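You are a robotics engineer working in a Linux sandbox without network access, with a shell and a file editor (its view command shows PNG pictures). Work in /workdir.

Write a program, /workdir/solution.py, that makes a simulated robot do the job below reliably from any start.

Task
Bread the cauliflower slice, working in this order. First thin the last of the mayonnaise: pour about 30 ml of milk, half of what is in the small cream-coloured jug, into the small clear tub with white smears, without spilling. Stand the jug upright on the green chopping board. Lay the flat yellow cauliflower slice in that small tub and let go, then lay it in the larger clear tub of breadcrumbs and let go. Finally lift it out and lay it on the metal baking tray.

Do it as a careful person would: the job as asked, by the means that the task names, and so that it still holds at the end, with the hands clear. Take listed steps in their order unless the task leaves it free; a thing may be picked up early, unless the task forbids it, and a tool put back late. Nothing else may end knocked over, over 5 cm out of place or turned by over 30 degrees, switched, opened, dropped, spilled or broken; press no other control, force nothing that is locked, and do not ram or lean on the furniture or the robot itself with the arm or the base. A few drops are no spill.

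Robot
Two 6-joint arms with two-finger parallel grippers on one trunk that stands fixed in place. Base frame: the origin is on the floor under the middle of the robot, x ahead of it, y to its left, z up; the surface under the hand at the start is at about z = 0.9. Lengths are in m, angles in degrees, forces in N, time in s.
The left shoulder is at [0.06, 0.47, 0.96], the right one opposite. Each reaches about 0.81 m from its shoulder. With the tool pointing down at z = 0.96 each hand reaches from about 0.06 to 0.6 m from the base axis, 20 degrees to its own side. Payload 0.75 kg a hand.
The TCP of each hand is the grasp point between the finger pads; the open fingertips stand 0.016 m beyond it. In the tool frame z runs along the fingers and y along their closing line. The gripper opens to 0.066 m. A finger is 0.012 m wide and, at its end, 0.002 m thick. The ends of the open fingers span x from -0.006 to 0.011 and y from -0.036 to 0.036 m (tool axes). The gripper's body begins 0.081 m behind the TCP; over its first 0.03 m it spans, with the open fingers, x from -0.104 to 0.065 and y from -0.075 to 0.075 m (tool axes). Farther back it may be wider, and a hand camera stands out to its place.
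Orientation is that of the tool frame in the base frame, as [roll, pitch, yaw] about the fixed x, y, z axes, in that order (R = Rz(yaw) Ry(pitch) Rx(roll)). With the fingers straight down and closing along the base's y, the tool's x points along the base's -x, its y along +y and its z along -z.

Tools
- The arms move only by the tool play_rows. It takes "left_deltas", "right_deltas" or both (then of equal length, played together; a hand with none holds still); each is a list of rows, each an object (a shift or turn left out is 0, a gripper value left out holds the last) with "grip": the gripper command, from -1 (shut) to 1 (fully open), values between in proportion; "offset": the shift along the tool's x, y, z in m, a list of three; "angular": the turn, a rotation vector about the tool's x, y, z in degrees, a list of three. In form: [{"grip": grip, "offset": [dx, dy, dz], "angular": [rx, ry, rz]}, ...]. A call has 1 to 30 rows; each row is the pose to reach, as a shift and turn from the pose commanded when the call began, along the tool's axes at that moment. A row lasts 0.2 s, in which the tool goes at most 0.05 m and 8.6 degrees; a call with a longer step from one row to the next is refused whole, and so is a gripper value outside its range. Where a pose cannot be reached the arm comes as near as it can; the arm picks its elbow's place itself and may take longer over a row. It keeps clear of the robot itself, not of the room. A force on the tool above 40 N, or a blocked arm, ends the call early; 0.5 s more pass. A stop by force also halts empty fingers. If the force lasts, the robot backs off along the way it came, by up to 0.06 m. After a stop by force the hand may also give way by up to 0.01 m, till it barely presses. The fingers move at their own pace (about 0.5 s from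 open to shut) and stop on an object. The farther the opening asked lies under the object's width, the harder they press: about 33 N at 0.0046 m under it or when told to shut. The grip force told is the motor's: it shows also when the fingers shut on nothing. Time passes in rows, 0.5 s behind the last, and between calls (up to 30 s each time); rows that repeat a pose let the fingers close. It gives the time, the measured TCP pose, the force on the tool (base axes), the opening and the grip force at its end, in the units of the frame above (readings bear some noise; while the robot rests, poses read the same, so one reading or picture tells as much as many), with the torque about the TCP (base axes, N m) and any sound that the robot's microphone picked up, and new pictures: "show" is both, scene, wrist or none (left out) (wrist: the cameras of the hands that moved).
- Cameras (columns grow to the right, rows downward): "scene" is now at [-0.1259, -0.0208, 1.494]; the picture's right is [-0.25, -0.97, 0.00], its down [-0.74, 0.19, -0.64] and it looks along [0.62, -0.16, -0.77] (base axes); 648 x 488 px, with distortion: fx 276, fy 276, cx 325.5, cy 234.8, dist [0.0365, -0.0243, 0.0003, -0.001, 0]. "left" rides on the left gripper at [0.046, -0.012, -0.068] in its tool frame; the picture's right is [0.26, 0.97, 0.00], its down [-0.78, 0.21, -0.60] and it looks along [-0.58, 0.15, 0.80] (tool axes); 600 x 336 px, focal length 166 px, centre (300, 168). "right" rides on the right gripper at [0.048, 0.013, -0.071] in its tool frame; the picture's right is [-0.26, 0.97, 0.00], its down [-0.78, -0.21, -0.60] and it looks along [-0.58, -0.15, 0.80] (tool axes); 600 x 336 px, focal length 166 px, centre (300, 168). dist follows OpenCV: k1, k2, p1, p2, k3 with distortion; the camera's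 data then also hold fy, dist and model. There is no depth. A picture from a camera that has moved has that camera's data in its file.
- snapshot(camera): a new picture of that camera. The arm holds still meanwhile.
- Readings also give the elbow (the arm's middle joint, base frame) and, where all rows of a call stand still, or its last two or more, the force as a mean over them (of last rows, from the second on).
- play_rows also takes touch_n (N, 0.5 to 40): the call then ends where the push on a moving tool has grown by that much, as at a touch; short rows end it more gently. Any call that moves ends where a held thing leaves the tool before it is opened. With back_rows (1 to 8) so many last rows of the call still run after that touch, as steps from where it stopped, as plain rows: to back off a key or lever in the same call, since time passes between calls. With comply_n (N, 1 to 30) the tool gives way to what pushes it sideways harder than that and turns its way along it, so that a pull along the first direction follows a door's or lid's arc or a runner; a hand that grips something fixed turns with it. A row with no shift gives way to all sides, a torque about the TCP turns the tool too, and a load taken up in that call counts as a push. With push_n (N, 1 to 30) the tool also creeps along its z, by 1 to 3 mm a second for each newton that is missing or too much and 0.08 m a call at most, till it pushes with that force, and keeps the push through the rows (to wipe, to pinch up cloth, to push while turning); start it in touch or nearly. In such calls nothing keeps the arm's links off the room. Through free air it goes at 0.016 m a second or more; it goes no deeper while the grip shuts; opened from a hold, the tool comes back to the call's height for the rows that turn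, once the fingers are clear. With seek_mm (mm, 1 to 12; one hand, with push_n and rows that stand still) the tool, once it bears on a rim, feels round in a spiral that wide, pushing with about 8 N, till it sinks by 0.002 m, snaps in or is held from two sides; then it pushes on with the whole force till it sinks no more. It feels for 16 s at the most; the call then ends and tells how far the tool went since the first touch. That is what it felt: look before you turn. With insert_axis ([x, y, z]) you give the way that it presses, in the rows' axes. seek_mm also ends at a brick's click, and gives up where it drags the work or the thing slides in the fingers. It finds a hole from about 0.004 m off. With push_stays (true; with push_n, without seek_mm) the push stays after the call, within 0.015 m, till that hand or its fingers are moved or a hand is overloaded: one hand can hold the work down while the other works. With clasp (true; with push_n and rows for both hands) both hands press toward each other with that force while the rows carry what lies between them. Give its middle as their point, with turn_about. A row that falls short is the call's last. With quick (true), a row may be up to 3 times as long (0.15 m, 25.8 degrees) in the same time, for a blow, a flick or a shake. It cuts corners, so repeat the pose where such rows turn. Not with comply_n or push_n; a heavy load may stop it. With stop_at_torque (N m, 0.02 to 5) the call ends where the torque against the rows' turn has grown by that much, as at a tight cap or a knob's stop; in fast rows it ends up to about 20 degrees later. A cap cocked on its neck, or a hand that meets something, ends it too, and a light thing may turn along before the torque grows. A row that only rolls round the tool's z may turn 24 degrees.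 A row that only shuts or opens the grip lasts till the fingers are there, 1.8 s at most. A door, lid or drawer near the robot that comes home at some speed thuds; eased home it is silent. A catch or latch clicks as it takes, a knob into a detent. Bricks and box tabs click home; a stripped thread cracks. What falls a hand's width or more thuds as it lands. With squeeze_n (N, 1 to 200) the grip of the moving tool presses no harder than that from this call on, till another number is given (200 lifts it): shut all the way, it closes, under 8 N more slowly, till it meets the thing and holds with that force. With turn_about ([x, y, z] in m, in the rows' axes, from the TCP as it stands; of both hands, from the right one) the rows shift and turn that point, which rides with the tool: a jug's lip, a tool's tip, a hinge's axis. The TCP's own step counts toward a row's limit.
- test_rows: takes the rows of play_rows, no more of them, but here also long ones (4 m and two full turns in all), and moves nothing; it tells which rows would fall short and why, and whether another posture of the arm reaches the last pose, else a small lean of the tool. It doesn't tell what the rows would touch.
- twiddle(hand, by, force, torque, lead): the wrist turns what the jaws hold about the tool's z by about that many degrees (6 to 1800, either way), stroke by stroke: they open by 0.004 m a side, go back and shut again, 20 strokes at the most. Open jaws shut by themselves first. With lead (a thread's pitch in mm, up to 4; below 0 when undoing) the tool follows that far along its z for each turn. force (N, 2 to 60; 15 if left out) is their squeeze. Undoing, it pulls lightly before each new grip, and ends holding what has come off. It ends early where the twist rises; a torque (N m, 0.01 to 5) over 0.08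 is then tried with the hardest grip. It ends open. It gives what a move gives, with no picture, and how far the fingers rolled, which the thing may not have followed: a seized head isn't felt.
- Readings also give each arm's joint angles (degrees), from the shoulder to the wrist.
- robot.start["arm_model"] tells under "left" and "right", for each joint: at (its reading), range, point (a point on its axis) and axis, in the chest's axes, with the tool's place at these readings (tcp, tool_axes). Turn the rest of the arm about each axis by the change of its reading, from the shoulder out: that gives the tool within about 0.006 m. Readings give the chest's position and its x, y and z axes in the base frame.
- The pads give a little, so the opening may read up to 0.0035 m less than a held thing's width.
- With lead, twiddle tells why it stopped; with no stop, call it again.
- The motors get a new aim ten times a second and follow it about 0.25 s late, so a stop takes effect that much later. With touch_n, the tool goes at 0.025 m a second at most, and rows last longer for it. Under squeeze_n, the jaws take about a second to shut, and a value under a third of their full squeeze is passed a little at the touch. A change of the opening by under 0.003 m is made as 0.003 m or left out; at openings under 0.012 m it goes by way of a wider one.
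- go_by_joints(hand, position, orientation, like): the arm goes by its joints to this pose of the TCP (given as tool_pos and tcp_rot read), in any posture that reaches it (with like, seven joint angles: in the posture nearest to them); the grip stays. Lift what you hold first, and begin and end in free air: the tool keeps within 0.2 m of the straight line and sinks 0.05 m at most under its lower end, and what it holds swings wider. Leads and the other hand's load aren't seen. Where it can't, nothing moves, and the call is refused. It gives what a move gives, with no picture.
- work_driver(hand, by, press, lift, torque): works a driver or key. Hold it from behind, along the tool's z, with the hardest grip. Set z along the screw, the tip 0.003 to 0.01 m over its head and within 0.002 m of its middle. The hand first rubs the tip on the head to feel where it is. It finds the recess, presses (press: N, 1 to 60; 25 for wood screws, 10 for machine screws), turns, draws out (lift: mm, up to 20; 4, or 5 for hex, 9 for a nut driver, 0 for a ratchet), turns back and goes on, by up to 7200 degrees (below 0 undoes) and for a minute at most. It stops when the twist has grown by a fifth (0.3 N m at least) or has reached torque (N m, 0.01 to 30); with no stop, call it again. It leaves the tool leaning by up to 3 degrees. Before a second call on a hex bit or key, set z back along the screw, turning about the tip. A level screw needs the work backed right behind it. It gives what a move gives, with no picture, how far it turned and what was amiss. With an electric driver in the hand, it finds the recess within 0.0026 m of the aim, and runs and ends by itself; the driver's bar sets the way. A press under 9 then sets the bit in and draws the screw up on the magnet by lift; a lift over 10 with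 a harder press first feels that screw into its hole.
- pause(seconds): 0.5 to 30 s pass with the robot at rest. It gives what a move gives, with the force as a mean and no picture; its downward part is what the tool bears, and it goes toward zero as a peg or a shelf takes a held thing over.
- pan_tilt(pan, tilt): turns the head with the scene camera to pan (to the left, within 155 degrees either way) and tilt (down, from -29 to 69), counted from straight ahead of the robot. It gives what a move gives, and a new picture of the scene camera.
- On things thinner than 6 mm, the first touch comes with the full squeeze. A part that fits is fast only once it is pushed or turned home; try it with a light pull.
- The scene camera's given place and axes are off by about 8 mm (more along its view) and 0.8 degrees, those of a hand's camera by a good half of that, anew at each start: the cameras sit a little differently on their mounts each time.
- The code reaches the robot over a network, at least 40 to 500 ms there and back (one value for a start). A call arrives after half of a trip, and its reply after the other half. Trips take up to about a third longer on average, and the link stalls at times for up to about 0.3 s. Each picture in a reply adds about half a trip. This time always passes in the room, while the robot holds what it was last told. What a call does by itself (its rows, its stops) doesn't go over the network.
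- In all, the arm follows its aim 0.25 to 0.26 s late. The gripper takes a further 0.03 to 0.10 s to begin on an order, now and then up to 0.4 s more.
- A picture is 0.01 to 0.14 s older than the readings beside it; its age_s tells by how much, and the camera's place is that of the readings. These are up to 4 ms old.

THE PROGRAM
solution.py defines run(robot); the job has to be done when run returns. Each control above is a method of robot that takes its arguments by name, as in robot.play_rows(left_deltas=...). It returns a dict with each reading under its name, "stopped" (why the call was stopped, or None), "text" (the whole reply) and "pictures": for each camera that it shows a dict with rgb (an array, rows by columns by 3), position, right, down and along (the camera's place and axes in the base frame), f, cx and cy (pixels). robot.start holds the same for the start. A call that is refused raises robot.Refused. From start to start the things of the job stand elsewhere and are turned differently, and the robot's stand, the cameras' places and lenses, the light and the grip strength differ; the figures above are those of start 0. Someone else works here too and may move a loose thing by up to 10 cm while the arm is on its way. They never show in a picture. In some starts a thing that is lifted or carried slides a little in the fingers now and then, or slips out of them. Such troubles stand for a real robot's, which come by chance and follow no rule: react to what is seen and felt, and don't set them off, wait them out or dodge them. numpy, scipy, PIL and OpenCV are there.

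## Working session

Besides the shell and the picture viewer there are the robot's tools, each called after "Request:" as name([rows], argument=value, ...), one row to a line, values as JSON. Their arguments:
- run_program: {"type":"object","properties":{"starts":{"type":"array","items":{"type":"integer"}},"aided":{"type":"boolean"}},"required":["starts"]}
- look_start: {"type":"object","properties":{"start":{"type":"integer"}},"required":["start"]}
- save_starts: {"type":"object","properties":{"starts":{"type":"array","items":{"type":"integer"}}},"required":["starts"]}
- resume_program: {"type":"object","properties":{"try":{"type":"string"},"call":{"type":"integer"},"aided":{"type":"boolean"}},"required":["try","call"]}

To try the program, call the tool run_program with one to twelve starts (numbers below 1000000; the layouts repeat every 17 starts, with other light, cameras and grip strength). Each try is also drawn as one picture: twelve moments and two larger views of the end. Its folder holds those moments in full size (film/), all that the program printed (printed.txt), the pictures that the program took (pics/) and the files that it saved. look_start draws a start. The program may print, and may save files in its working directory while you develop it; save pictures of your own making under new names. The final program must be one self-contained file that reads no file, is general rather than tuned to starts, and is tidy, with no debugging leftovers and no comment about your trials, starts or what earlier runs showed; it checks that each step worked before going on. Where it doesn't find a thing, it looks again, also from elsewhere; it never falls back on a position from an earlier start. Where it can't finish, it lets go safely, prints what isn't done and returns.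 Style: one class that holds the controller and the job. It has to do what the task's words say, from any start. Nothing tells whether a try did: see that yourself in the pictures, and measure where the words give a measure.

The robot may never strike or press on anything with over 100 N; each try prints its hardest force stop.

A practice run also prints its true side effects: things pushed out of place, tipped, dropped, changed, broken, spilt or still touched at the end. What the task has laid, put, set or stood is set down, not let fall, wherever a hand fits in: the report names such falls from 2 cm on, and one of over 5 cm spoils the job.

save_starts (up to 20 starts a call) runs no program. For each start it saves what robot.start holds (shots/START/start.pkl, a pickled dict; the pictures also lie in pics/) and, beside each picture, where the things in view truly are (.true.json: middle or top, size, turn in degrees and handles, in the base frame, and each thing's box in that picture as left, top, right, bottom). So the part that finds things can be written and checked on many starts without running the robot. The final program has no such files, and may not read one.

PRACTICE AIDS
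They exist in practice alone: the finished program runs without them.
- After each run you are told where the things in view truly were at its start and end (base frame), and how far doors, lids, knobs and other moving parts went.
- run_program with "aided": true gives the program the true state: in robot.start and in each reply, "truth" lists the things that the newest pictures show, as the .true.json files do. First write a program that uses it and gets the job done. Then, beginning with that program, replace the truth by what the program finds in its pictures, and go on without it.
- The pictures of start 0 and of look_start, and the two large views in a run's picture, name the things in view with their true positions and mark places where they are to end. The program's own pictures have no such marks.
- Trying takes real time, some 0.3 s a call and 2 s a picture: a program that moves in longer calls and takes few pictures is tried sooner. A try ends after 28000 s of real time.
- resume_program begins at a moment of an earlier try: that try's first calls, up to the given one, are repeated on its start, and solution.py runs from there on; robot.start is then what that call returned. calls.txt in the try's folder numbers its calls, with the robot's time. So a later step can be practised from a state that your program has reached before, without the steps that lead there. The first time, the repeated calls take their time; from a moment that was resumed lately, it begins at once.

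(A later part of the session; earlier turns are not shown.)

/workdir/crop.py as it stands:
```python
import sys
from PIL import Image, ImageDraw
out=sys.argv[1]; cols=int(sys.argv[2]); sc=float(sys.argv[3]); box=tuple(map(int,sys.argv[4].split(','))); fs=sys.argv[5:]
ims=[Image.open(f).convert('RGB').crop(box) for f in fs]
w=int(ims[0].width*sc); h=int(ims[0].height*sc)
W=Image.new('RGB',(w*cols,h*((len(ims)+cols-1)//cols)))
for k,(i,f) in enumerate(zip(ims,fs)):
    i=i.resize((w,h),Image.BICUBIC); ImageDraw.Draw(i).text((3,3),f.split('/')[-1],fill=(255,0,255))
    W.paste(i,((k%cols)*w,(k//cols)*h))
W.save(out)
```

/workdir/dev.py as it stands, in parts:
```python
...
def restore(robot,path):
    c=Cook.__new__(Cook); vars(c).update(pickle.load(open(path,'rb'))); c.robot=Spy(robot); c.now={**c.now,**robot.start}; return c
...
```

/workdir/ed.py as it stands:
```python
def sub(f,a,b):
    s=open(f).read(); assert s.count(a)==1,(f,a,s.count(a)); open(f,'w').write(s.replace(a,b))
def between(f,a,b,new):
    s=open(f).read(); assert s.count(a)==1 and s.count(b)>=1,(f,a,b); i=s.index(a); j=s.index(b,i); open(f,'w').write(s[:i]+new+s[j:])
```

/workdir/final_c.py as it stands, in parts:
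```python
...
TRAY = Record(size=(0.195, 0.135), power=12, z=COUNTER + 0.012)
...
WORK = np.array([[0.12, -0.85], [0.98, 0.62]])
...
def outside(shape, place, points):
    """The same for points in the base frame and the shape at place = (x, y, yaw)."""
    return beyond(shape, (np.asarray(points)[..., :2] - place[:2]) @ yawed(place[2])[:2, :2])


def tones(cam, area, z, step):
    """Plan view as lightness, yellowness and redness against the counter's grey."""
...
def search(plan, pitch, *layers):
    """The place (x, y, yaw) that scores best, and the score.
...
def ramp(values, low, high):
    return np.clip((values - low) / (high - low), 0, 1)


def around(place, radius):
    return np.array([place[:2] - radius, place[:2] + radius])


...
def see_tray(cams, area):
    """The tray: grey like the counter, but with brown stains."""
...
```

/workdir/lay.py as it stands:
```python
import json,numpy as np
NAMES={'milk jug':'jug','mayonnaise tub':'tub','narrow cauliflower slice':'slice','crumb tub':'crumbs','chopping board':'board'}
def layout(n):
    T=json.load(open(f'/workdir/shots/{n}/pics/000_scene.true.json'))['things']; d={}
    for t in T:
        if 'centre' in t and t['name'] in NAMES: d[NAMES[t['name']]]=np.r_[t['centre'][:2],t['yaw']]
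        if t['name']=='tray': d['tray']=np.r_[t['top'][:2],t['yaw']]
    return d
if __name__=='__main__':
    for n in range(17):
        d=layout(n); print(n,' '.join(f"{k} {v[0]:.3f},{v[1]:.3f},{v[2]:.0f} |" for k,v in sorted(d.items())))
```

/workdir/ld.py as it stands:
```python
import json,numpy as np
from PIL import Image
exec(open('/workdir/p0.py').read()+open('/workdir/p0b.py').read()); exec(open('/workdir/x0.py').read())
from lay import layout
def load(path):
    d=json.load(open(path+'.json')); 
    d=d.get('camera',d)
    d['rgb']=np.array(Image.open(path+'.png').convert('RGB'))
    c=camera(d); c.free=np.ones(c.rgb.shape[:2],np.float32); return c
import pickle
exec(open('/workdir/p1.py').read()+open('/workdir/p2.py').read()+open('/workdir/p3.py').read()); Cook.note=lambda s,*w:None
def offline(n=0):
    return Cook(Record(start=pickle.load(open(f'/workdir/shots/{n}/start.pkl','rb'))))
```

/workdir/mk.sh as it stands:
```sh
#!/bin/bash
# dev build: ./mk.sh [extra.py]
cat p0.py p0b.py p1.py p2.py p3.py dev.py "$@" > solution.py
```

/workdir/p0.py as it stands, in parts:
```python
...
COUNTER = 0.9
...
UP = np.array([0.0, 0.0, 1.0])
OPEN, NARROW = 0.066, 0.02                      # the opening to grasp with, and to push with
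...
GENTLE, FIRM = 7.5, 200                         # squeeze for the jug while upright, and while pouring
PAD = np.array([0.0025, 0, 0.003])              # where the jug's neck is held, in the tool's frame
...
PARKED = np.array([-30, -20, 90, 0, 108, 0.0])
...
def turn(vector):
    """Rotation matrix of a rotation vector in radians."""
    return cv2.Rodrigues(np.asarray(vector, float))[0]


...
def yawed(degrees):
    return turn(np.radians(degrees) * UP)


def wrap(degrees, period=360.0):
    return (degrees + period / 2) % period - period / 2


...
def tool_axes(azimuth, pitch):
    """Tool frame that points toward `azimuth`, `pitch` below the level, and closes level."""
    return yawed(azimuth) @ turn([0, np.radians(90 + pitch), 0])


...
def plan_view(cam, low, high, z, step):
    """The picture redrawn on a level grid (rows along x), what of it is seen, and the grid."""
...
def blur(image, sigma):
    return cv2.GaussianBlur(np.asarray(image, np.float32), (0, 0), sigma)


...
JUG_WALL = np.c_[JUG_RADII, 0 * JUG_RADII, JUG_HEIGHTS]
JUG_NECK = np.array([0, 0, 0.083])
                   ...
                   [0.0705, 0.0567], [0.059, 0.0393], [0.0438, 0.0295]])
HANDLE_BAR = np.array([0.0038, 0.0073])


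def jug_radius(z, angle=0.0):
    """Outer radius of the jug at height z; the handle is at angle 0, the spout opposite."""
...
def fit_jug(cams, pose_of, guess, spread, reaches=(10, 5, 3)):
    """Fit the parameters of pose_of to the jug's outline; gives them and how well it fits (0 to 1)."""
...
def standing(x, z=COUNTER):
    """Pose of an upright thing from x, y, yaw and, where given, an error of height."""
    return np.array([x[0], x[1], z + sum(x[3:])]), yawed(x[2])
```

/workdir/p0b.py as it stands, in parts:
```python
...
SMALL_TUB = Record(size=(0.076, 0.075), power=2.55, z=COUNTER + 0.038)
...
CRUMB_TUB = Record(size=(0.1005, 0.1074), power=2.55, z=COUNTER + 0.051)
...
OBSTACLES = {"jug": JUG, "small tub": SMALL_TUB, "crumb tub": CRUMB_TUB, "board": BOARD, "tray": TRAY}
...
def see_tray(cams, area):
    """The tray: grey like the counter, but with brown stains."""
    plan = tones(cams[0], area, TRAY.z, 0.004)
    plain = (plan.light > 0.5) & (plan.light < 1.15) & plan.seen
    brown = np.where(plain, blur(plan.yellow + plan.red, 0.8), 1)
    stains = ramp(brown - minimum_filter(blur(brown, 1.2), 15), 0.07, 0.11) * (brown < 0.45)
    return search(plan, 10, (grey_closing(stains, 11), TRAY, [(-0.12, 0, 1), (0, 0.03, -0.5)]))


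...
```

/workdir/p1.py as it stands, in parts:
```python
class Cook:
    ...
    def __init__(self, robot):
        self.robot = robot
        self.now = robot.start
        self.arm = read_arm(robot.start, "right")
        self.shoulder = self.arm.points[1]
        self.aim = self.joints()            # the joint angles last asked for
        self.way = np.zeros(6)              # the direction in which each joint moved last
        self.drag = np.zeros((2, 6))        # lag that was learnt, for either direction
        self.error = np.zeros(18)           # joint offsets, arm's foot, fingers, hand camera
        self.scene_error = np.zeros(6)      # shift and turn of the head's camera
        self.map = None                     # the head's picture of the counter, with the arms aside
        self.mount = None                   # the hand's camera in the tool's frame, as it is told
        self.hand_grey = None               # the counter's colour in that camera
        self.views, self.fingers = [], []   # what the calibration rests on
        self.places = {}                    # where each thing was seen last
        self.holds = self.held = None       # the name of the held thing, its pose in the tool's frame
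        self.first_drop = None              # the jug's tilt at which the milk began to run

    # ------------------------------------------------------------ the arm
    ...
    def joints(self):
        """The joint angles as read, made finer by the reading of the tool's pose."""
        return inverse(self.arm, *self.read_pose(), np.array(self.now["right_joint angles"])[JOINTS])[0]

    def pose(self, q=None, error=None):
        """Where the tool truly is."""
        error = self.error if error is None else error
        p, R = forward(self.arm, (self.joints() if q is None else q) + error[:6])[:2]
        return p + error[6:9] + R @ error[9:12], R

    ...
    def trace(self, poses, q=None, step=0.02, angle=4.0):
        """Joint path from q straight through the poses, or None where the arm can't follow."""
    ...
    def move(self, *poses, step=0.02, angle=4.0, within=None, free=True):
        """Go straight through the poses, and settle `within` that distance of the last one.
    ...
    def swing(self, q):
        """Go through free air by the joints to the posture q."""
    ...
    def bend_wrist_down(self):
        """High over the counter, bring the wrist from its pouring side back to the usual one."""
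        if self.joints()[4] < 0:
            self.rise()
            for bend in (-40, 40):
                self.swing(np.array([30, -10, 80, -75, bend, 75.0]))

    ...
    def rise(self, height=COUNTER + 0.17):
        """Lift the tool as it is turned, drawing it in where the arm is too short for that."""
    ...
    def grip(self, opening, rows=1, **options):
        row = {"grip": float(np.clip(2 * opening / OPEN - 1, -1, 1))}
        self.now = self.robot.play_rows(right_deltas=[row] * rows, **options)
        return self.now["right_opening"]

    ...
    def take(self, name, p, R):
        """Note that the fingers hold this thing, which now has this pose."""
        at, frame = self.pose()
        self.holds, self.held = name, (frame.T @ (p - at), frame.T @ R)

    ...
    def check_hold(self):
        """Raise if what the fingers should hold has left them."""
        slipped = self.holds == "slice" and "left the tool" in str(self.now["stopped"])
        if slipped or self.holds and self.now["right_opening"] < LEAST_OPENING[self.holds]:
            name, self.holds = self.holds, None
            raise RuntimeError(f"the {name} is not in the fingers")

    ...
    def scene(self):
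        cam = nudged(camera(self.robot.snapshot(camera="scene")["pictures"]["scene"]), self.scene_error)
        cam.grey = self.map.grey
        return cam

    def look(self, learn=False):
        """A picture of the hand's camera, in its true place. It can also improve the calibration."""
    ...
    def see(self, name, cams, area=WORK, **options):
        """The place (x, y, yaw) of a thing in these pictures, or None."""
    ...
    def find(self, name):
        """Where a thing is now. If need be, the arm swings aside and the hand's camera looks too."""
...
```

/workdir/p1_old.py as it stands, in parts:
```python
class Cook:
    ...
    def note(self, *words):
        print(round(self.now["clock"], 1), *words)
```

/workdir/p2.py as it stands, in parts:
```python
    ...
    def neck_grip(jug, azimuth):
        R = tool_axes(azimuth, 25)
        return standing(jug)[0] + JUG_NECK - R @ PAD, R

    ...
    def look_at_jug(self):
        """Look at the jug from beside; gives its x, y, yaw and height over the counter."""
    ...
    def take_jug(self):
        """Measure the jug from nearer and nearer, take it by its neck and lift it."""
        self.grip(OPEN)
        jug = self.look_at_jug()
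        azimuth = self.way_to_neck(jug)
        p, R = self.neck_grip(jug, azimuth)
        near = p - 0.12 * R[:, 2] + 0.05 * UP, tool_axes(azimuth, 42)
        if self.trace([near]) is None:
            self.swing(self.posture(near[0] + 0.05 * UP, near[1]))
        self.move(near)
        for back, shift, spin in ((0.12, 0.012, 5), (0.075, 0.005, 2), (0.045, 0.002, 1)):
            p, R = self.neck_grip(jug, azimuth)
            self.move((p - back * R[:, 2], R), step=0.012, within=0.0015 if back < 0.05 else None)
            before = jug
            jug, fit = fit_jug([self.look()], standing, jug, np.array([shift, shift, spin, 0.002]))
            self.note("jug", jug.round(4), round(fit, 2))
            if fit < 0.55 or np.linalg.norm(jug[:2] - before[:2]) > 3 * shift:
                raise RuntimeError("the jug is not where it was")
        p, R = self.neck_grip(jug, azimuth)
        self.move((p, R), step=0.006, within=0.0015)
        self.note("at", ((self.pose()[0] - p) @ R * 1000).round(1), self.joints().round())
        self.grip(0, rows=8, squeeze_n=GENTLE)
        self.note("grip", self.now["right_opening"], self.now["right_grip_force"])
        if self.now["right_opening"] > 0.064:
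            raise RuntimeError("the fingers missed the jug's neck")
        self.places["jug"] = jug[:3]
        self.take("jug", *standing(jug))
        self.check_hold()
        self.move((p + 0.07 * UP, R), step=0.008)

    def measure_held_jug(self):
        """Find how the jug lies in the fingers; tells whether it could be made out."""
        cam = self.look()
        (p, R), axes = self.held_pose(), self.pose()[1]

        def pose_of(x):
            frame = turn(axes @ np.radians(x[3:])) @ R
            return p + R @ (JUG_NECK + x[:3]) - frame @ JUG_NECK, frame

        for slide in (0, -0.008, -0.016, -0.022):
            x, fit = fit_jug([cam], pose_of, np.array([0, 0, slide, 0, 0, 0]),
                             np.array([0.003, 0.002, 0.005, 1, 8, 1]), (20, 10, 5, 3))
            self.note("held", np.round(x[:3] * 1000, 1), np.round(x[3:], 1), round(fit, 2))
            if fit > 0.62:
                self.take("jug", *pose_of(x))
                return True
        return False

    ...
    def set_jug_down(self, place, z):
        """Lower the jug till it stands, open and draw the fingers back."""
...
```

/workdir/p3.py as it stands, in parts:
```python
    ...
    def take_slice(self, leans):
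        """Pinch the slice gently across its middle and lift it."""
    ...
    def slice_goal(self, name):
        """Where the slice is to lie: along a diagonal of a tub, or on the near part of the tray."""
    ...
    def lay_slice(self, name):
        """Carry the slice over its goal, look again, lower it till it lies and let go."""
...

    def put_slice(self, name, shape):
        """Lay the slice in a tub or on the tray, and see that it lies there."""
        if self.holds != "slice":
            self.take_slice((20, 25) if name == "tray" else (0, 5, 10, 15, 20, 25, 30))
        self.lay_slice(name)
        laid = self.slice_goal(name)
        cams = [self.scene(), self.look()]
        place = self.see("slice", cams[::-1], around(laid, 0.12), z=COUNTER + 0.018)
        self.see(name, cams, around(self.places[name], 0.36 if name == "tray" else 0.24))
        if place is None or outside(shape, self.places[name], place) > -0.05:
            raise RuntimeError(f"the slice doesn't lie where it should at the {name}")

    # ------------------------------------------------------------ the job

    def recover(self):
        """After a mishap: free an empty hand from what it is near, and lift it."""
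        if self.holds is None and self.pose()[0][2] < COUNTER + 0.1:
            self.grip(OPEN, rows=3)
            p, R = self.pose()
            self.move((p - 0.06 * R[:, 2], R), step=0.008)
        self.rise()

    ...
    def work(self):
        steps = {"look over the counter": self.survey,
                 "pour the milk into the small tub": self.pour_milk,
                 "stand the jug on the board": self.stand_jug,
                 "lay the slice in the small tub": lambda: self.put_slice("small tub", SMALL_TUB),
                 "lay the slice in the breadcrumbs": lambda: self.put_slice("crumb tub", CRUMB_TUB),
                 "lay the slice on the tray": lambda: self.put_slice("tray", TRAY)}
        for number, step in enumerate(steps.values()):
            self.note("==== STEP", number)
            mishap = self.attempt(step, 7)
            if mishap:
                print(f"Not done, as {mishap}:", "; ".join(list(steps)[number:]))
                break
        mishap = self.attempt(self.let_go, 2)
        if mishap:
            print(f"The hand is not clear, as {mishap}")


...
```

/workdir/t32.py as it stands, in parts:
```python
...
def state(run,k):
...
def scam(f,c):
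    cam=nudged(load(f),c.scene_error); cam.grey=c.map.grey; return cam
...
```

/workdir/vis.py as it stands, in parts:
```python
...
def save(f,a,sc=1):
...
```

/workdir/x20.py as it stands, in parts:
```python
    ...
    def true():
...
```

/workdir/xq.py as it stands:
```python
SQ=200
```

View /workdir/v/a.png

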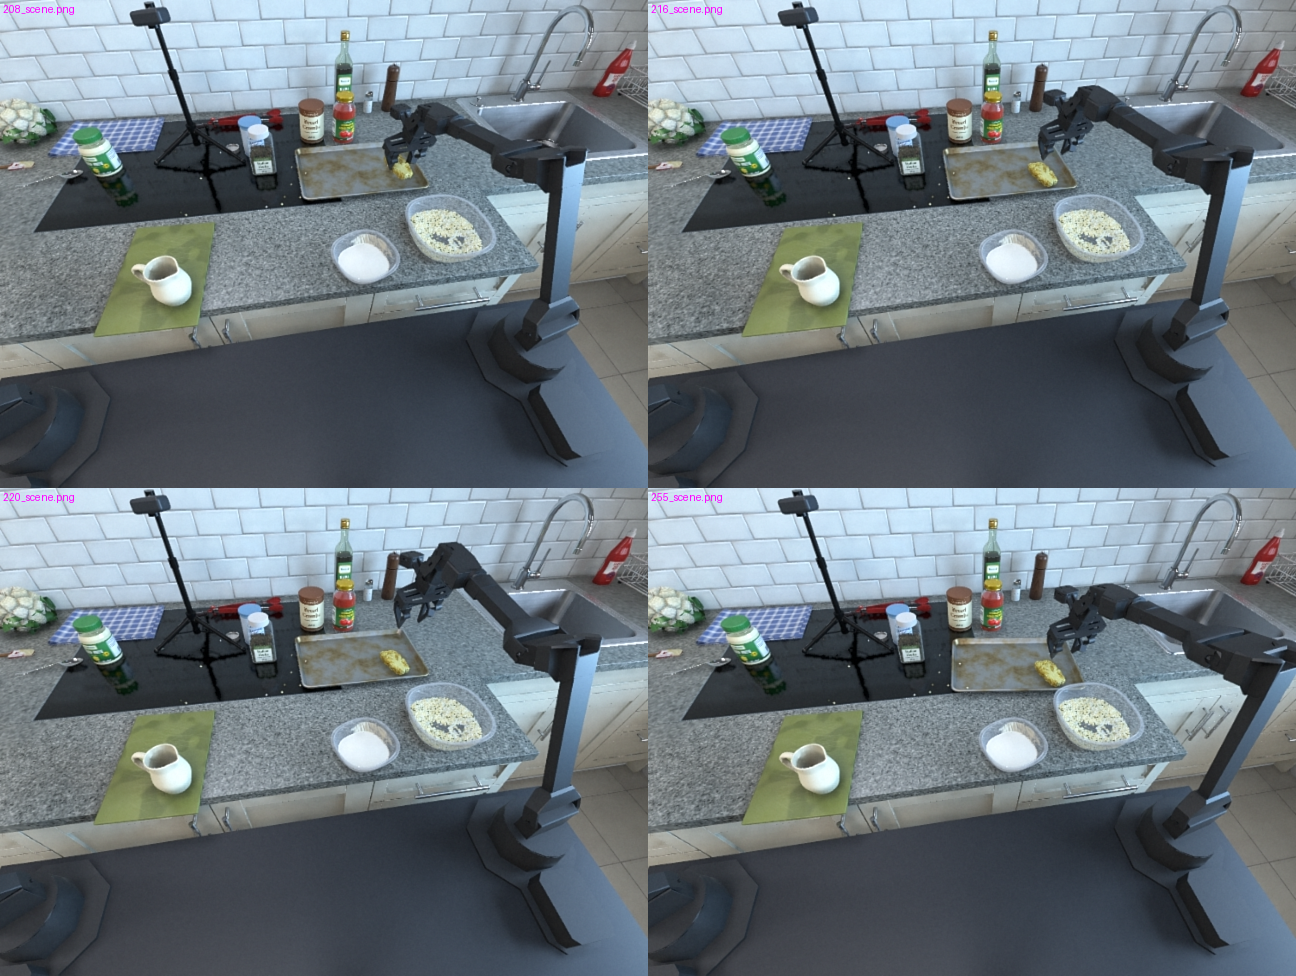

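```bash
cd /workdir; cat > t40.py <<'E'
from t32 import *
run='runs/070_start173'; c=state(run,5)
tiles=[]
for f in ('197','208','216','220'):
    cam=scam(f'{run}/pics/{f}_scene',c); area=around(np.array([0.667,-0.257]),0.36)
    plan = tones(cam, area, TRAY.z, 0.004)
    plain = (plan.light > 0.5) & (plan.light < 1.15) & plan.seen
    brown = np.where(plain, blur(plan.yellow + plan.red, 0.8), 1)
    stains = ramp(brown - minimum_filter(blur(brown, 1.2), 15), 0.07, 0.11) * (brown < 0.45)
    e=grey_closing(stains,11); print(f,see_tray([cam],area))
    rgb=plan_view(cam,*area,TRAY.z,0.004)[0]
    tiles.append(np.vstack([rgb[::-1,::-1],np.repeat(stains[::-1,::-1,None]*255,3,2),np.repeat(e[::-1,::-1,None]*255,3,2)]))
Image.fromarray(np.hstack(tiles).astype(np.uint8)).resize((1440,1080)).save('v/a.png')
E
python t40.py
```

```text
197 (array([ 0.667, -0.256, 90.907]), np.float32(0.7837043))
208 (array([ 0.666, -0.256, 89.586]), np.float32(0.6938765))
216 (array([ 0.726, -0.19 ,  1.583]), np.float32(0.68039656))
220 (array([ 0.668, -0.256, 91.048]), np.float32(0.72354734))
```

View /workdir/v/a.png

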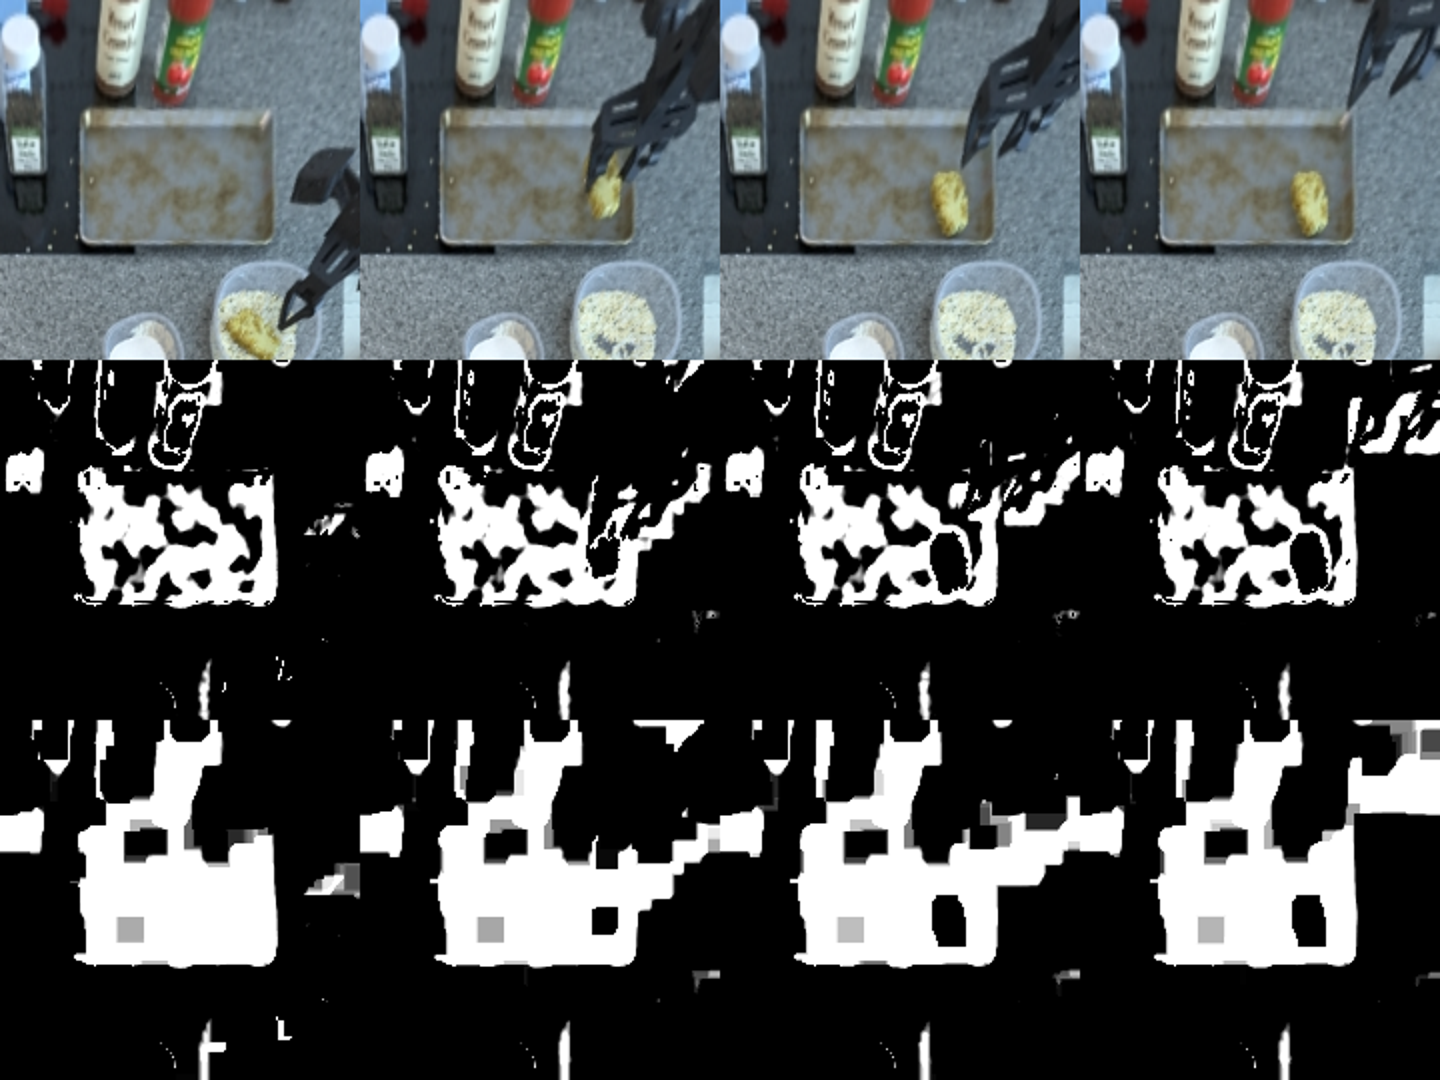

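```bash
cd /workdir; cat > t41.py <<'E'
from t32 import *
from multiprocessing import Pool
cv2.setNumThreads(1)
from lay import layout
import json
def ev(cam,area,v):
    plan = tones(cam, area, TRAY.z, 0.004)
    plain = (plan.light > 0.5) & (plan.light < 1.15) & plan.seen
    brown = np.where(plain, blur(plan.yellow + plan.red, 0.8), 1)
    stains = ramp(brown - minimum_filter(blur(brown, 1.2), 15), 0.07, 0.11) * (brown < 0.45)
    if v==0: e=grey_closing(stains,11)
    if v==1: e=grey_closing(grey_opening(stains,3),13)
    if v==2: e=grey_closing(grey_opening(stains,3),17)
    if v==3: e=grey_closing(grey_opening(stains,2),15)
    return plan,e
def trays():
    d={}
    for n in range(17):
        for t in json.load(open(f'shots/{n}/pics/000_scene.true.json')) if os.path.exists(f'shots/{n}/pics/000_scene.true.json') else []:
            pass
    return d
def job(run):
    fs=sorted(glob.glob(run+'/pics/*_scene.png'))
    m=load(fs[1][:-4]); rgb,seen,_=plan_view(m,(0.22,-0.6),(0.52,0.5),COUNTER,0.003); grey=np.median(blur(rgb,2)[seen],axis=0); m.grey=grey
    ref=see_tray([m],WORK)[0]; out=[]
    for f in [fs[1]]+fs[-3:]:
        cam=load(f[:-4]); cam.grey=grey; row=[]
        for v in range(4):
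            plan,e=ev(cam,around(ref,0.36),v)
            place,score=search(plan,10,(e,TRAY,[(-0.12,0,1),(0,0.03,-0.5)]))
            half=int((np.hypot(*TRAY.size)+0.03)/plan.step); off=(np.stack(np.mgrid[:2*half+1,:2*half+1],-1)-half)*plan.step
            wrong=0
            for yaw in (0,30,150):
                d=outside(TRAY,(0,0,yaw),off); t=((d<0)&(d>-0.12)); t=t/t.sum(); o=(d>0)&(d<0.03); t=t-0.5*o/o.sum()
                wrong=max(wrong,cv2.matchTemplate(np.pad(e,half).astype(np.float32),t.astype(np.float32),cv2.TM_CCORR).max())
            row.append([score,score-wrong,np.linalg.norm(place[:2]-ref[:2]),abs(wrap(place[2]-90,180))])
        out.append(row)
    return np.array(out)
runs=[r for r in sorted(glob.glob('runs/0*_start*')) if r[5:8] in ('043','056','058','061','065','070') and not r.endswith(('175','147','t89','070_start174','070_start173'))]
with Pool(4) as p: res=np.concatenate(p.map(job,runs))
print(len(res))
for v in range(4):
    r=res[:,v]; print(v,'score',np.percentile(r[:,0],[0,2,10,50]),'margin',np.percentile(r[:,1],[0,2,10,50]),'off',np.percentile(r[:,2],[50,98,100]),'yaw',np.percentile(r[:,3],[50,98,100]))
E
time python t41.py
```

```text
244
0 score [0.667 0.678 0.698 0.748] margin [-0.003  0.016  0.047  0.142] off [0.002 0.013 0.091] yaw [ 0.805  3.585 88.49 ]
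1 score [0.657 0.669 0.7   0.749] margin [0.09  0.108 0.157 0.222] off [0.002 0.011 0.016] yaw [0.935 3.9   7.029]
2 score [0.701 0.733 0.766 0.814] margin [0.079 0.094 0.148 0.206] off [0.004 0.011 0.016] yaw [1.247 4.421 9.315]
3 score [0.721 0.728 0.747 0.807] margin [0.016 0.052 0.096 0.17 ] off [0.003 0.009 0.02 ] yaw [0.939 3.624 5.653]
real	2m19.795s
user	4m32.782s
sys	0m2.060s
```

```bash
cd /workdir; cat > e5.py <<'E'
from ed import *
sub('p0b.py','''    return search(plan, 10, (grey_closing(stains, 11), TRAY, [(-0.12, 0, 1), (0, 0.03, -0.5)]))''','''    stained = grey_closing(grey_opening(stains, 3), 13)
    return search(plan, 10, (stained, TRAY, [(-0.12, 0, 1), (0, 0.03, -0.5)]))''')
between('p3.py','    def put_slice(self','    # ------------------------------------------------------------ the job','''    def put_slice(self, name):
        """Lay the slice in a tub or on the tray, and see that it lies there; in doubt, look again."""
        if self.holds != "slice":
            self.take_slice((20, 25) if name == "tray" else (0, 5, 10, 15, 20, 25, 30))
        self.lay_slice(name)
        laid = self.slice_goal(name)
        cams = [self.scene(), self.look()]
        place = self.see("slice", cams[::-1], around(laid, 0.12), z=COUNTER + 0.018)
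        self.see(name, cams, around(self.places[name], 0.36 if name == "tray" else 0.24))
        if place is None or outside(OBSTACLES[name], self.places[name], place) > -0.05:
            self.rise()
            self.swing(PARKED)
            if outside(OBSTACLES[name], self.find(name), self.find("slice")) > -0.05:
                raise RuntimeError(f"the slice doesn't lie where it should at the {name}")

''')
sub('p3.py','self.put_slice("small tub", SMALL_TUB)','self.put_slice("small tub")')
sub('p3.py','self.put_slice("crumb tub", CRUMB_TUB)','self.put_slice("crumb tub")')
sub('p3.py','self.put_slice("tray", TRAY)','self.put_slice("tray")')
E
python e5.py
python - <<'E'
import glob,os
for r in sorted(glob.glob('runs/0*_start*')):
    if r[5:8] not in ('043','052','055','056','057','058','061','062','064','065','070'): continue
    L=[l.split() for l in open(r+'/calls.txt')]
    k=next((i for i,l in enumerate(L) if l[3]=='pause'),len(L))
    g=[i+1 for i,l in enumerate(L[:k]) if l[3]=='go_by_joints']
    if len(g)>6: print(r,g[6:14],k)
E
grep -B3 -A3 "the jug is not in the fingers" runs/0[2-7]*/log.txt | grep "STOP\|TRUE milk" | cut -c1-190
```

```text
runs/043_start100 [28] 102
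runs/043_start89 [30, 34, 37, 40, 46, 49, 53, 56] 92
runs/052_start101 [48, 49, 50] 139
runs/052_start111 [26, 30] 117
runs/052_start75 [28, 32, 35, 38, 41, 47, 50, 53] 74
runs/055_start118 [43, 46] 88
runs/057_start129 [44, 47] 125
runs/058_start147 [30, 33, 37, 40, 44, 49, 53, 57] 130
runs/062_start143 [26, 30] 118
runs/062_start150 [54, 55, 56] 123
runs/065_start175 [28, 31, 35, 39, 42, 48, 51, 55] 126
runs/065_start179 [29, 33] 119
runs/070_start174 [27, 31, 34, 37, 40, 45, 48, 51] 98
runs/039_start60/log.txt-      TRUE milk jug [0.509, -0.134, 0.951] 5.0 2 [0.9, 1.003]
runs/039_start60/log.txt-55.5 STOP stopped in row 9 (right hand): the held thing left the tool; the commanded pose is now the measured one [-0.5, -0.3, 1.6] 0.0 [ 45.   8. 102. -78.  25.  84
runs/039_start60/log.txt-      TRUE milk jug [0.509, -0.136, 0.95] 5.0 0 [0.9, 1.0]
runs/048_start93/log.txt-      TRUE milk jug [0.568, -0.09, 1.01] -4.0 1 [0.959, 1.061]
runs/048_start93/log.txt-      TRUE milk jug [0.695, -0.025, 0.931] -85.0 95 [0.874, 0.988]
runs/048_start93/log.txt-56.5 STOP stopped in row 8 (right hand): the held thing left the tool; the commanded pose is now the measured one [-1.6, -1.8, 0.6] 0.0 [ 38.  25.  79. -91.  -2.  93
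runs/048_start93/log.txt-      TRUE milk jug [0.695, -0.025, 0.931] -85.0 96 [0.874, 0.988]
runs/052_start111/log.txt-54.4 STOP stopped in row 7 (right hand): the held thing left the tool; the commanded pose is now the measured one [2.2, 0.8, 0.8] 0.0302 [ 45.   9. 104. -85.  24.  
runs/052_start75/log.txt-63.7 STOP stopped in row 9 (right hand): the held thing left the tool; the commanded pose is now the measured one [0.9, 1.0, 1.8] 0.039 [ 43.  15.  91. -70.  31.  84
runs/054_start107/log.txt-      TRUE milk jug [0.568, -0.139, 0.95] 6.0 0 [0.9, 1.0]
runs/054_start107/log.txt-47.0 STOP stopped in row 9 (right hand): the held thing left the tool; the commanded pose is now the measured one [0.5, -0.2, 0.7] 0.0409 [ 46.  17.  91. -75.  31. 
runs/062_start143/log.txt-61.8 STOP stopped in row 7 (right hand): the held thing left the tool; the commanded pose is now the measured one [-1.4, -2.7, -1.7] 0.0341 [ 44.  17.  93. -75.  31
runs/070_start174/log.txt-      TRUE milk jug [0.552, -0.047, 0.94] 4.0 47 [0.86, 1.02]
runs/070_start174/log.txt-57.3 STOP stopped in row 9 (right hand): the held thing left the tool; the commanded pose is now the measured one [-2.6, -3.8, -1.5] 0.0339 [ 52.  21.  84. -62.  33
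```

```bash
cd /workdir
ls runs/043_start89/pics runs/052_start75/pics runs/070_start174/pics | grep png | tr '\n' ' ' | cut -c1-2600; python crop.py v/a.png 3 3 250,110,400,230 runs/043_start89/film/03* runs/052_start75/film/04* runs/070_start174/film/05* runs/043_start89/film/11* runs/052_start75/film/11* runs/070_start174/film/11*; grep -n "TRUE milk\|STOP" runs/052_start75/log.txt | head
```

```text
000_left.png 000_right.png 000_scene.png 003_scene.png 005_right.png 008_right.png 011_right.png 014_scene.png 016_right.png 017_scene.png 021_right.png 023_right.png 027_right.png 035_scene.png 037_scene.png 038_right.png 042_scene.png 043_right.png 046_scene.png 047_right.png 050_scene.png 051_right.png 055_scene.png 057_scene.png 058_right.png 061_scene.png 062_right.png 066_scene.png 067_right.png 070_scene.png 071_right.png 075_scene.png 077_scene.png 078_right.png 081_scene.png 082_right.png 086_scene.png 087_right.png 089_scene.png 090_right.png 094_scene.png 096_scene.png 097_right.png 100_scene.png 101_right.png 104_scene.png 105_right.png 108_scene.png 109_right.png 000_left.png 000_right.png 000_scene.png 003_scene.png 005_right.png 008_right.png 011_right.png 014_scene.png 016_right.png 017_scene.png 021_right.png 023_right.png 027_right.png 038_scene.png 040_scene.png 041_right.png 044_scene.png 045_right.png 048_scene.png 049_right.png 052_scene.png 053_right.png 057_scene.png 059_scene.png 060_right.png 063_scene.png 064_right.png 067_scene.png 068_right.png 072_scene.png 073_right.png 075_scene.png 077_scene.png 078_right.png 080_scene.png 081_right.png 085_scene.png 086_right.png 088_scene.png 089_right.png 000_left.png 000_right.png 000_scene.png 003_scene.png 005_right.png 008_right.png 011_right.png 014_scene.png 016_right.png 017_scene.png 021_right.png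 023_right.png 027_right.png 037_scene.png 039_scene.png 040_right.png 042_right.png 043_scene.png 046_right.png 047_scene.png 049_right.png 050_scene.png 052_scene.png 054_right.png 055_scene.png 057_right.png 058_scene.png 060_right.png 061_scene.png 063_scene.png 065_right.png 066_scene.png 068_right.png 069_scene.png 071_right.png 072_scene.png 074_scene.png 076_right.png 077_scene.png 079_right.png 080_scene.png 082_right.png 083_scene.png 085_scene.png 087_right.png 088_scene.png 090_right.png 091_scene.png 093_right.png 094_scene.png 096_scene.png 098_right.png 099_scene.png 101_right.png 102_scene.png 104_right.png 105_scene.png 
24:63.7 STOP stopped in row 9 (right hand): the held thing left the tool; the commanded pose is now the measured one [0.9, 1.0, 1.8] 0.039 [ 43.  15.  91. -70.  31.  84.]
```

View /workdir/v/a.png

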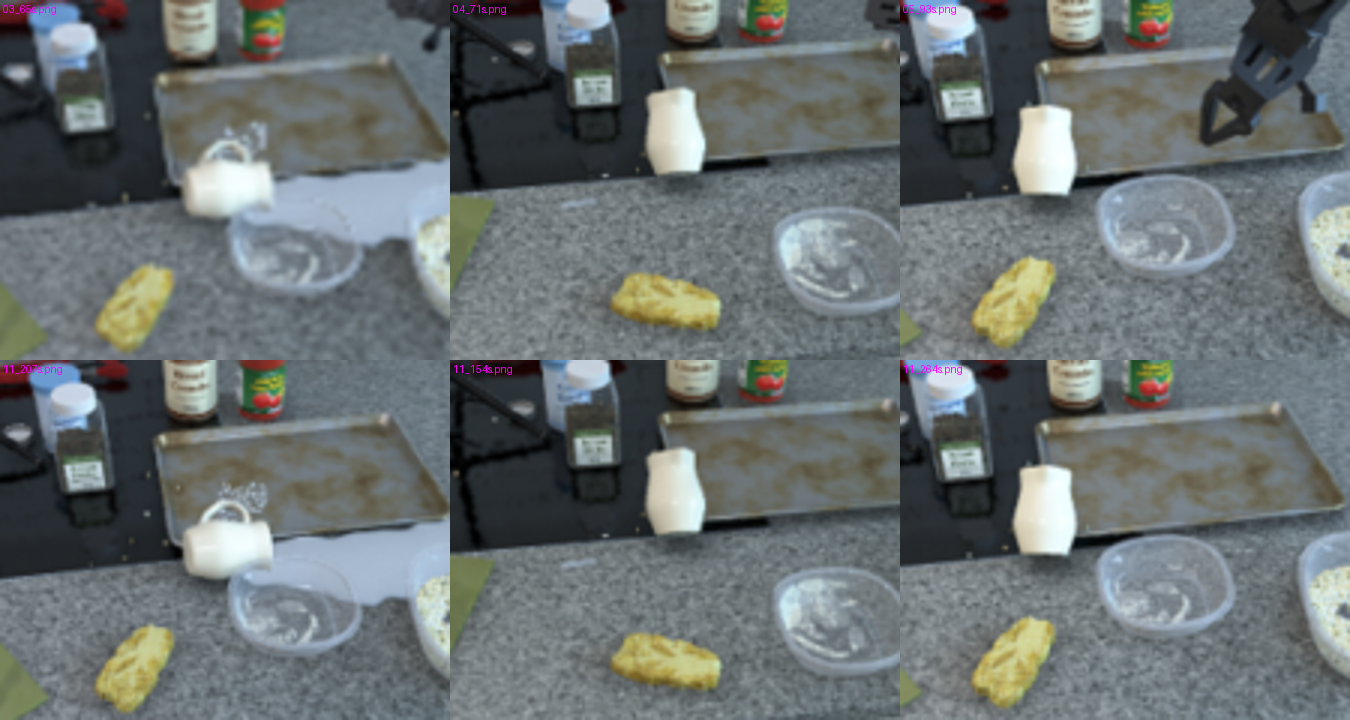

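```bash
cd /workdir; cat > e6.py <<'E'
from ed import *
s=open('p0.py').read().rstrip('\n')+'''


def leaning(x):
    """Pose of a jug from the position of its neck, its yaw, its roll and its lean toward the handle."""
    R = Rotation.from_euler("ZXY", x[3:], degrees=True).as_matrix()
    return x[:3] - R @ JUG_NECK, R
'''
open('p0.py','w').write(s)
sub('p0.py','''HANDLE_BAR = np.array([0.0038, 0.0073])
''','''HANDLE_BAR = np.array([0.0038, 0.0073])
HEEL = JUG_WALL[0]      # the edge of the foot over which the jug tips onto its handle
LEAN = 47               # how far it then leans
''')
sub('p1.py','''        self.first_drop = None              # the jug's tilt at which the milk began to run
''','''        self.fallen = None                  # the name of the thing that has slipped out
        self.first_drop = None              # the jug's tilt at which the milk began to run
''')
sub('p1.py','''            name, self.holds = self.holds, None
            raise RuntimeError(f"the {name} is not in the fingers")''','''            self.fallen, self.holds = self.holds, None
            raise RuntimeError(f"the {self.fallen} is not in the fingers")''')
sub('p2.py','''        self.grip(OPEN)
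        jug = self.look_at_jug()
''','''        self.grip(OPEN)
        if self.fallen == "jug":
            self.right_jug()
            self.fallen = None
        jug = self.look_at_jug()
''')
between('p2.py','''        p, R = self.neck_grip(jug, azimuth)
        self.move((p, R), step=0.006, within=0.0015)''','    def measure_held_jug','''        p, R = self.neck_grip(jug, azimuth)
        self.grip_neck(p, R, jug)
        self.move((p + 0.07 * UP, R), step=0.008)

    def grip_neck(self, p, R, jug):
        """Slide the open fingers round the neck, to this pose, and close them gently."""
        self.move((p, R), step=0.006, within=0.0015)
        self.note("at", ((self.pose()[0] - p) @ R * 1000).round(1), self.joints().round())
        self.grip(0, rows=8, squeeze_n=GENTLE)
        self.note("grip", self.now["right_opening"], self.now["right_grip_force"])
        if self.now["right_opening"] > 0.064:
            raise RuntimeError("the fingers missed the jug's neck")
        self.places["jug"] = jug[:3]
        self.take("jug", *standing(jug))
        self.check_hold()

    def right_jug(self):
        """If the jug has fallen back on its handle, draw it upright by the neck and let go."""
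        place = self.places["jug"]
        neck = HEEL + turn([0, np.radians(LEAN), 0]) @ (JUG_NECK - HEEL)
        jug = np.r_[standing(place)[0] + yawed(place[2]) @ neck, place[2], 0, LEAN]
        self.bend_wrist_down()
        for back, shift, spin in ((0.15, 0.015, 10), (0.09, 0.005, 4), (0.05, 0.002, 2)):
            R = tool_axes(jug[3], LEAN - 2)
            view = jug[:3] - R @ PAD - back * R[:, 2], R
            if self.trace([view]) is None:
                return
            self.move(view, step=0.012, within=0.0015)
            cams, reaches = [self.look()], (20, 10, 5, 3)
            jug, fit = fit_jug(cams, leaning, jug, np.array([shift, shift, 0.002, spin, 3, 3]), reaches)
            upright = fit_jug(cams, standing, place, np.array([0.015, 0.015, 20]), reaches)[1]
            self.note("leaning", jug.round(4), round(fit, 2), round(upright, 2))
            if fit < max(upright + 0.05, 0.6):
                return
        foot, axes = leaning(jug)
        place = np.r_[(foot + axes @ HEEL - yawed(jug[3]) @ HEEL)[:2], jug[3]]
        R = tool_axes(jug[3], LEAN - 2)
        self.grip_neck(jug[:3] - R @ PAD, R, place)
        p, R = self.neck_grip(place, place[2])
        self.move((p + 0.012 * UP, R), step=0.004, angle=1.5)
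        self.take("jug", *standing(place, COUNTER + 0.012))
        self.note("righted", place.round(3))
        self.measure_held_jug()
        self.set_jug_down(place, COUNTER)

''')
E
python e6.py; cat > x24.py <<'E'

def run(robot):
    c=restore(robot,f'/workdir/runs/{RUN}/state1.pkl'); c.fallen='jug'; c.holds=None
    c.places['jug']=np.array(PLACE); c.aim=c.joints(); c.way=np.zeros(6); c.swing(c.joints())
    c.recover()
    try:
        c.take_jug(); print('held', c.measure_held_jug())
    except RuntimeError as e: print('MISHAP',e)
    print(open('log.txt').read())
E
grep -n "jug \[" runs/052_start75/log.txt runs/062_start143/log.txt | head -12; sed -n 24,29p runs/070_start174/calls.txt; ls runs/052_start75 runs/062_start143
echo "RUN='070_start174'; PLACE=[0.505,-0.0464,-0.14]" > xq.py; ./mk.sh xq.py x24.py
```

```text
runs/052_start75/log.txt:8:29.2 see jug [  0.55   -0.146 185.465] 0.89
runs/052_start75/log.txt:11:32.3 see jug [ 0.55  -0.145  0.142] 0.85
runs/052_start75/log.txt:12:46.4 jug [ 0.5494 -0.1454  1.7042 -0.0003] 0.83
runs/052_start75/log.txt:13:48.6 jug [ 0.5495 -0.1455  1.5689  0.0003] 0.82
runs/052_start75/log.txt:17:51.5 jug [ 0.5499 -0.1458  1.5218 -0.0002] 0.76
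runs/052_start75/log.txt:26:67.3 see jug [  0.903   0.467 181.203] 0.64
runs/052_start75/log.txt:27:70.9 see jug [  0.604  -0.147 151.066] 0.67
runs/052_start75/log.txt:28:70.9 see jug [  0.94   -0.826 -68.832] 0.41
runs/052_start75/log.txt:29:77.7 see jug [ 0.905  0.468 17.889] 0.58
runs/052_start75/log.txt:30:77.7 see jug [  0.593  -0.143 149.546] 0.51
runs/052_start75/log.txt:31:84.7 see jug [  0.602  -0.147 150.293] 0.6
runs/052_start75/log.txt:32:84.7 see jug [ 0.717 -0.116 15.565] 0.53
24 51.1 s play_rows
25 53.9 s play_rows
26 57.3 s play_rows
27 58.2 s go_by_joints
28 59.3 s play_rows
29 60.5 s play_rows
runs/052_start75:
calls.txt
film
film.png
log.txt
pics
printed.txt
solution.py

runs/062_start143:
calls.txt
film
film.png
log.txt
pics
printed.txt
solution.py
```

Request:
resume_program(try="070_start174", call=27, aided=true)

```text
start 174: the simulator could not run this start; take another
```

```bash
cd /workdir; ls runs | tail -4; ls -la runs/070_start174 runs/071* 2>/dev/null | head -40; df -h /workdir /tmp | cat; free -g | cat; python -m py_compile solution.py && echo compiled
```

```text
070_start173
070_start174
070_start176
070_start177
runs/070_start174:
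total 9916
drwxr-xr-x   4 agent agent    4096 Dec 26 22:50 .
drwxr-xr-x 287 agent agent   12288 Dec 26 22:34 ..
-rw-r--r--   1 agent agent    2025 Jan  1  1970 calls.txt
drwxr-xr-x   2 agent agent    4096 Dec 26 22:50 film
-rw-r--r--   1 agent agent 1395478 Jan  1  1970 film.png
-rw-r--r--   1 agent agent    8074 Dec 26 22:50 log.txt
drwxr-xr-x   2 agent agent    4096 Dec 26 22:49 pics
-rw-r--r--   1 agent agent     483 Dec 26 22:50 printed.txt
-rw-r--r--   1 agent agent   76449 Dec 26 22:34 solution.py
-rw-r--r--   1 agent agent 2166039 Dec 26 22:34 state0.pkl
-rw-r--r--   1 agent agent 6470424 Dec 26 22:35 state1.pkl
Filesystem      Size  Used Avail Use% Mounted on
/dev/vda        252G   12G   70G  15% /
/dev/vda        252G   12G   70G  15% /
               total        used        free      shared  buff/cache   available
Mem:               3           0           3           0           0           3
Swap:              0           0           0
compiled
```

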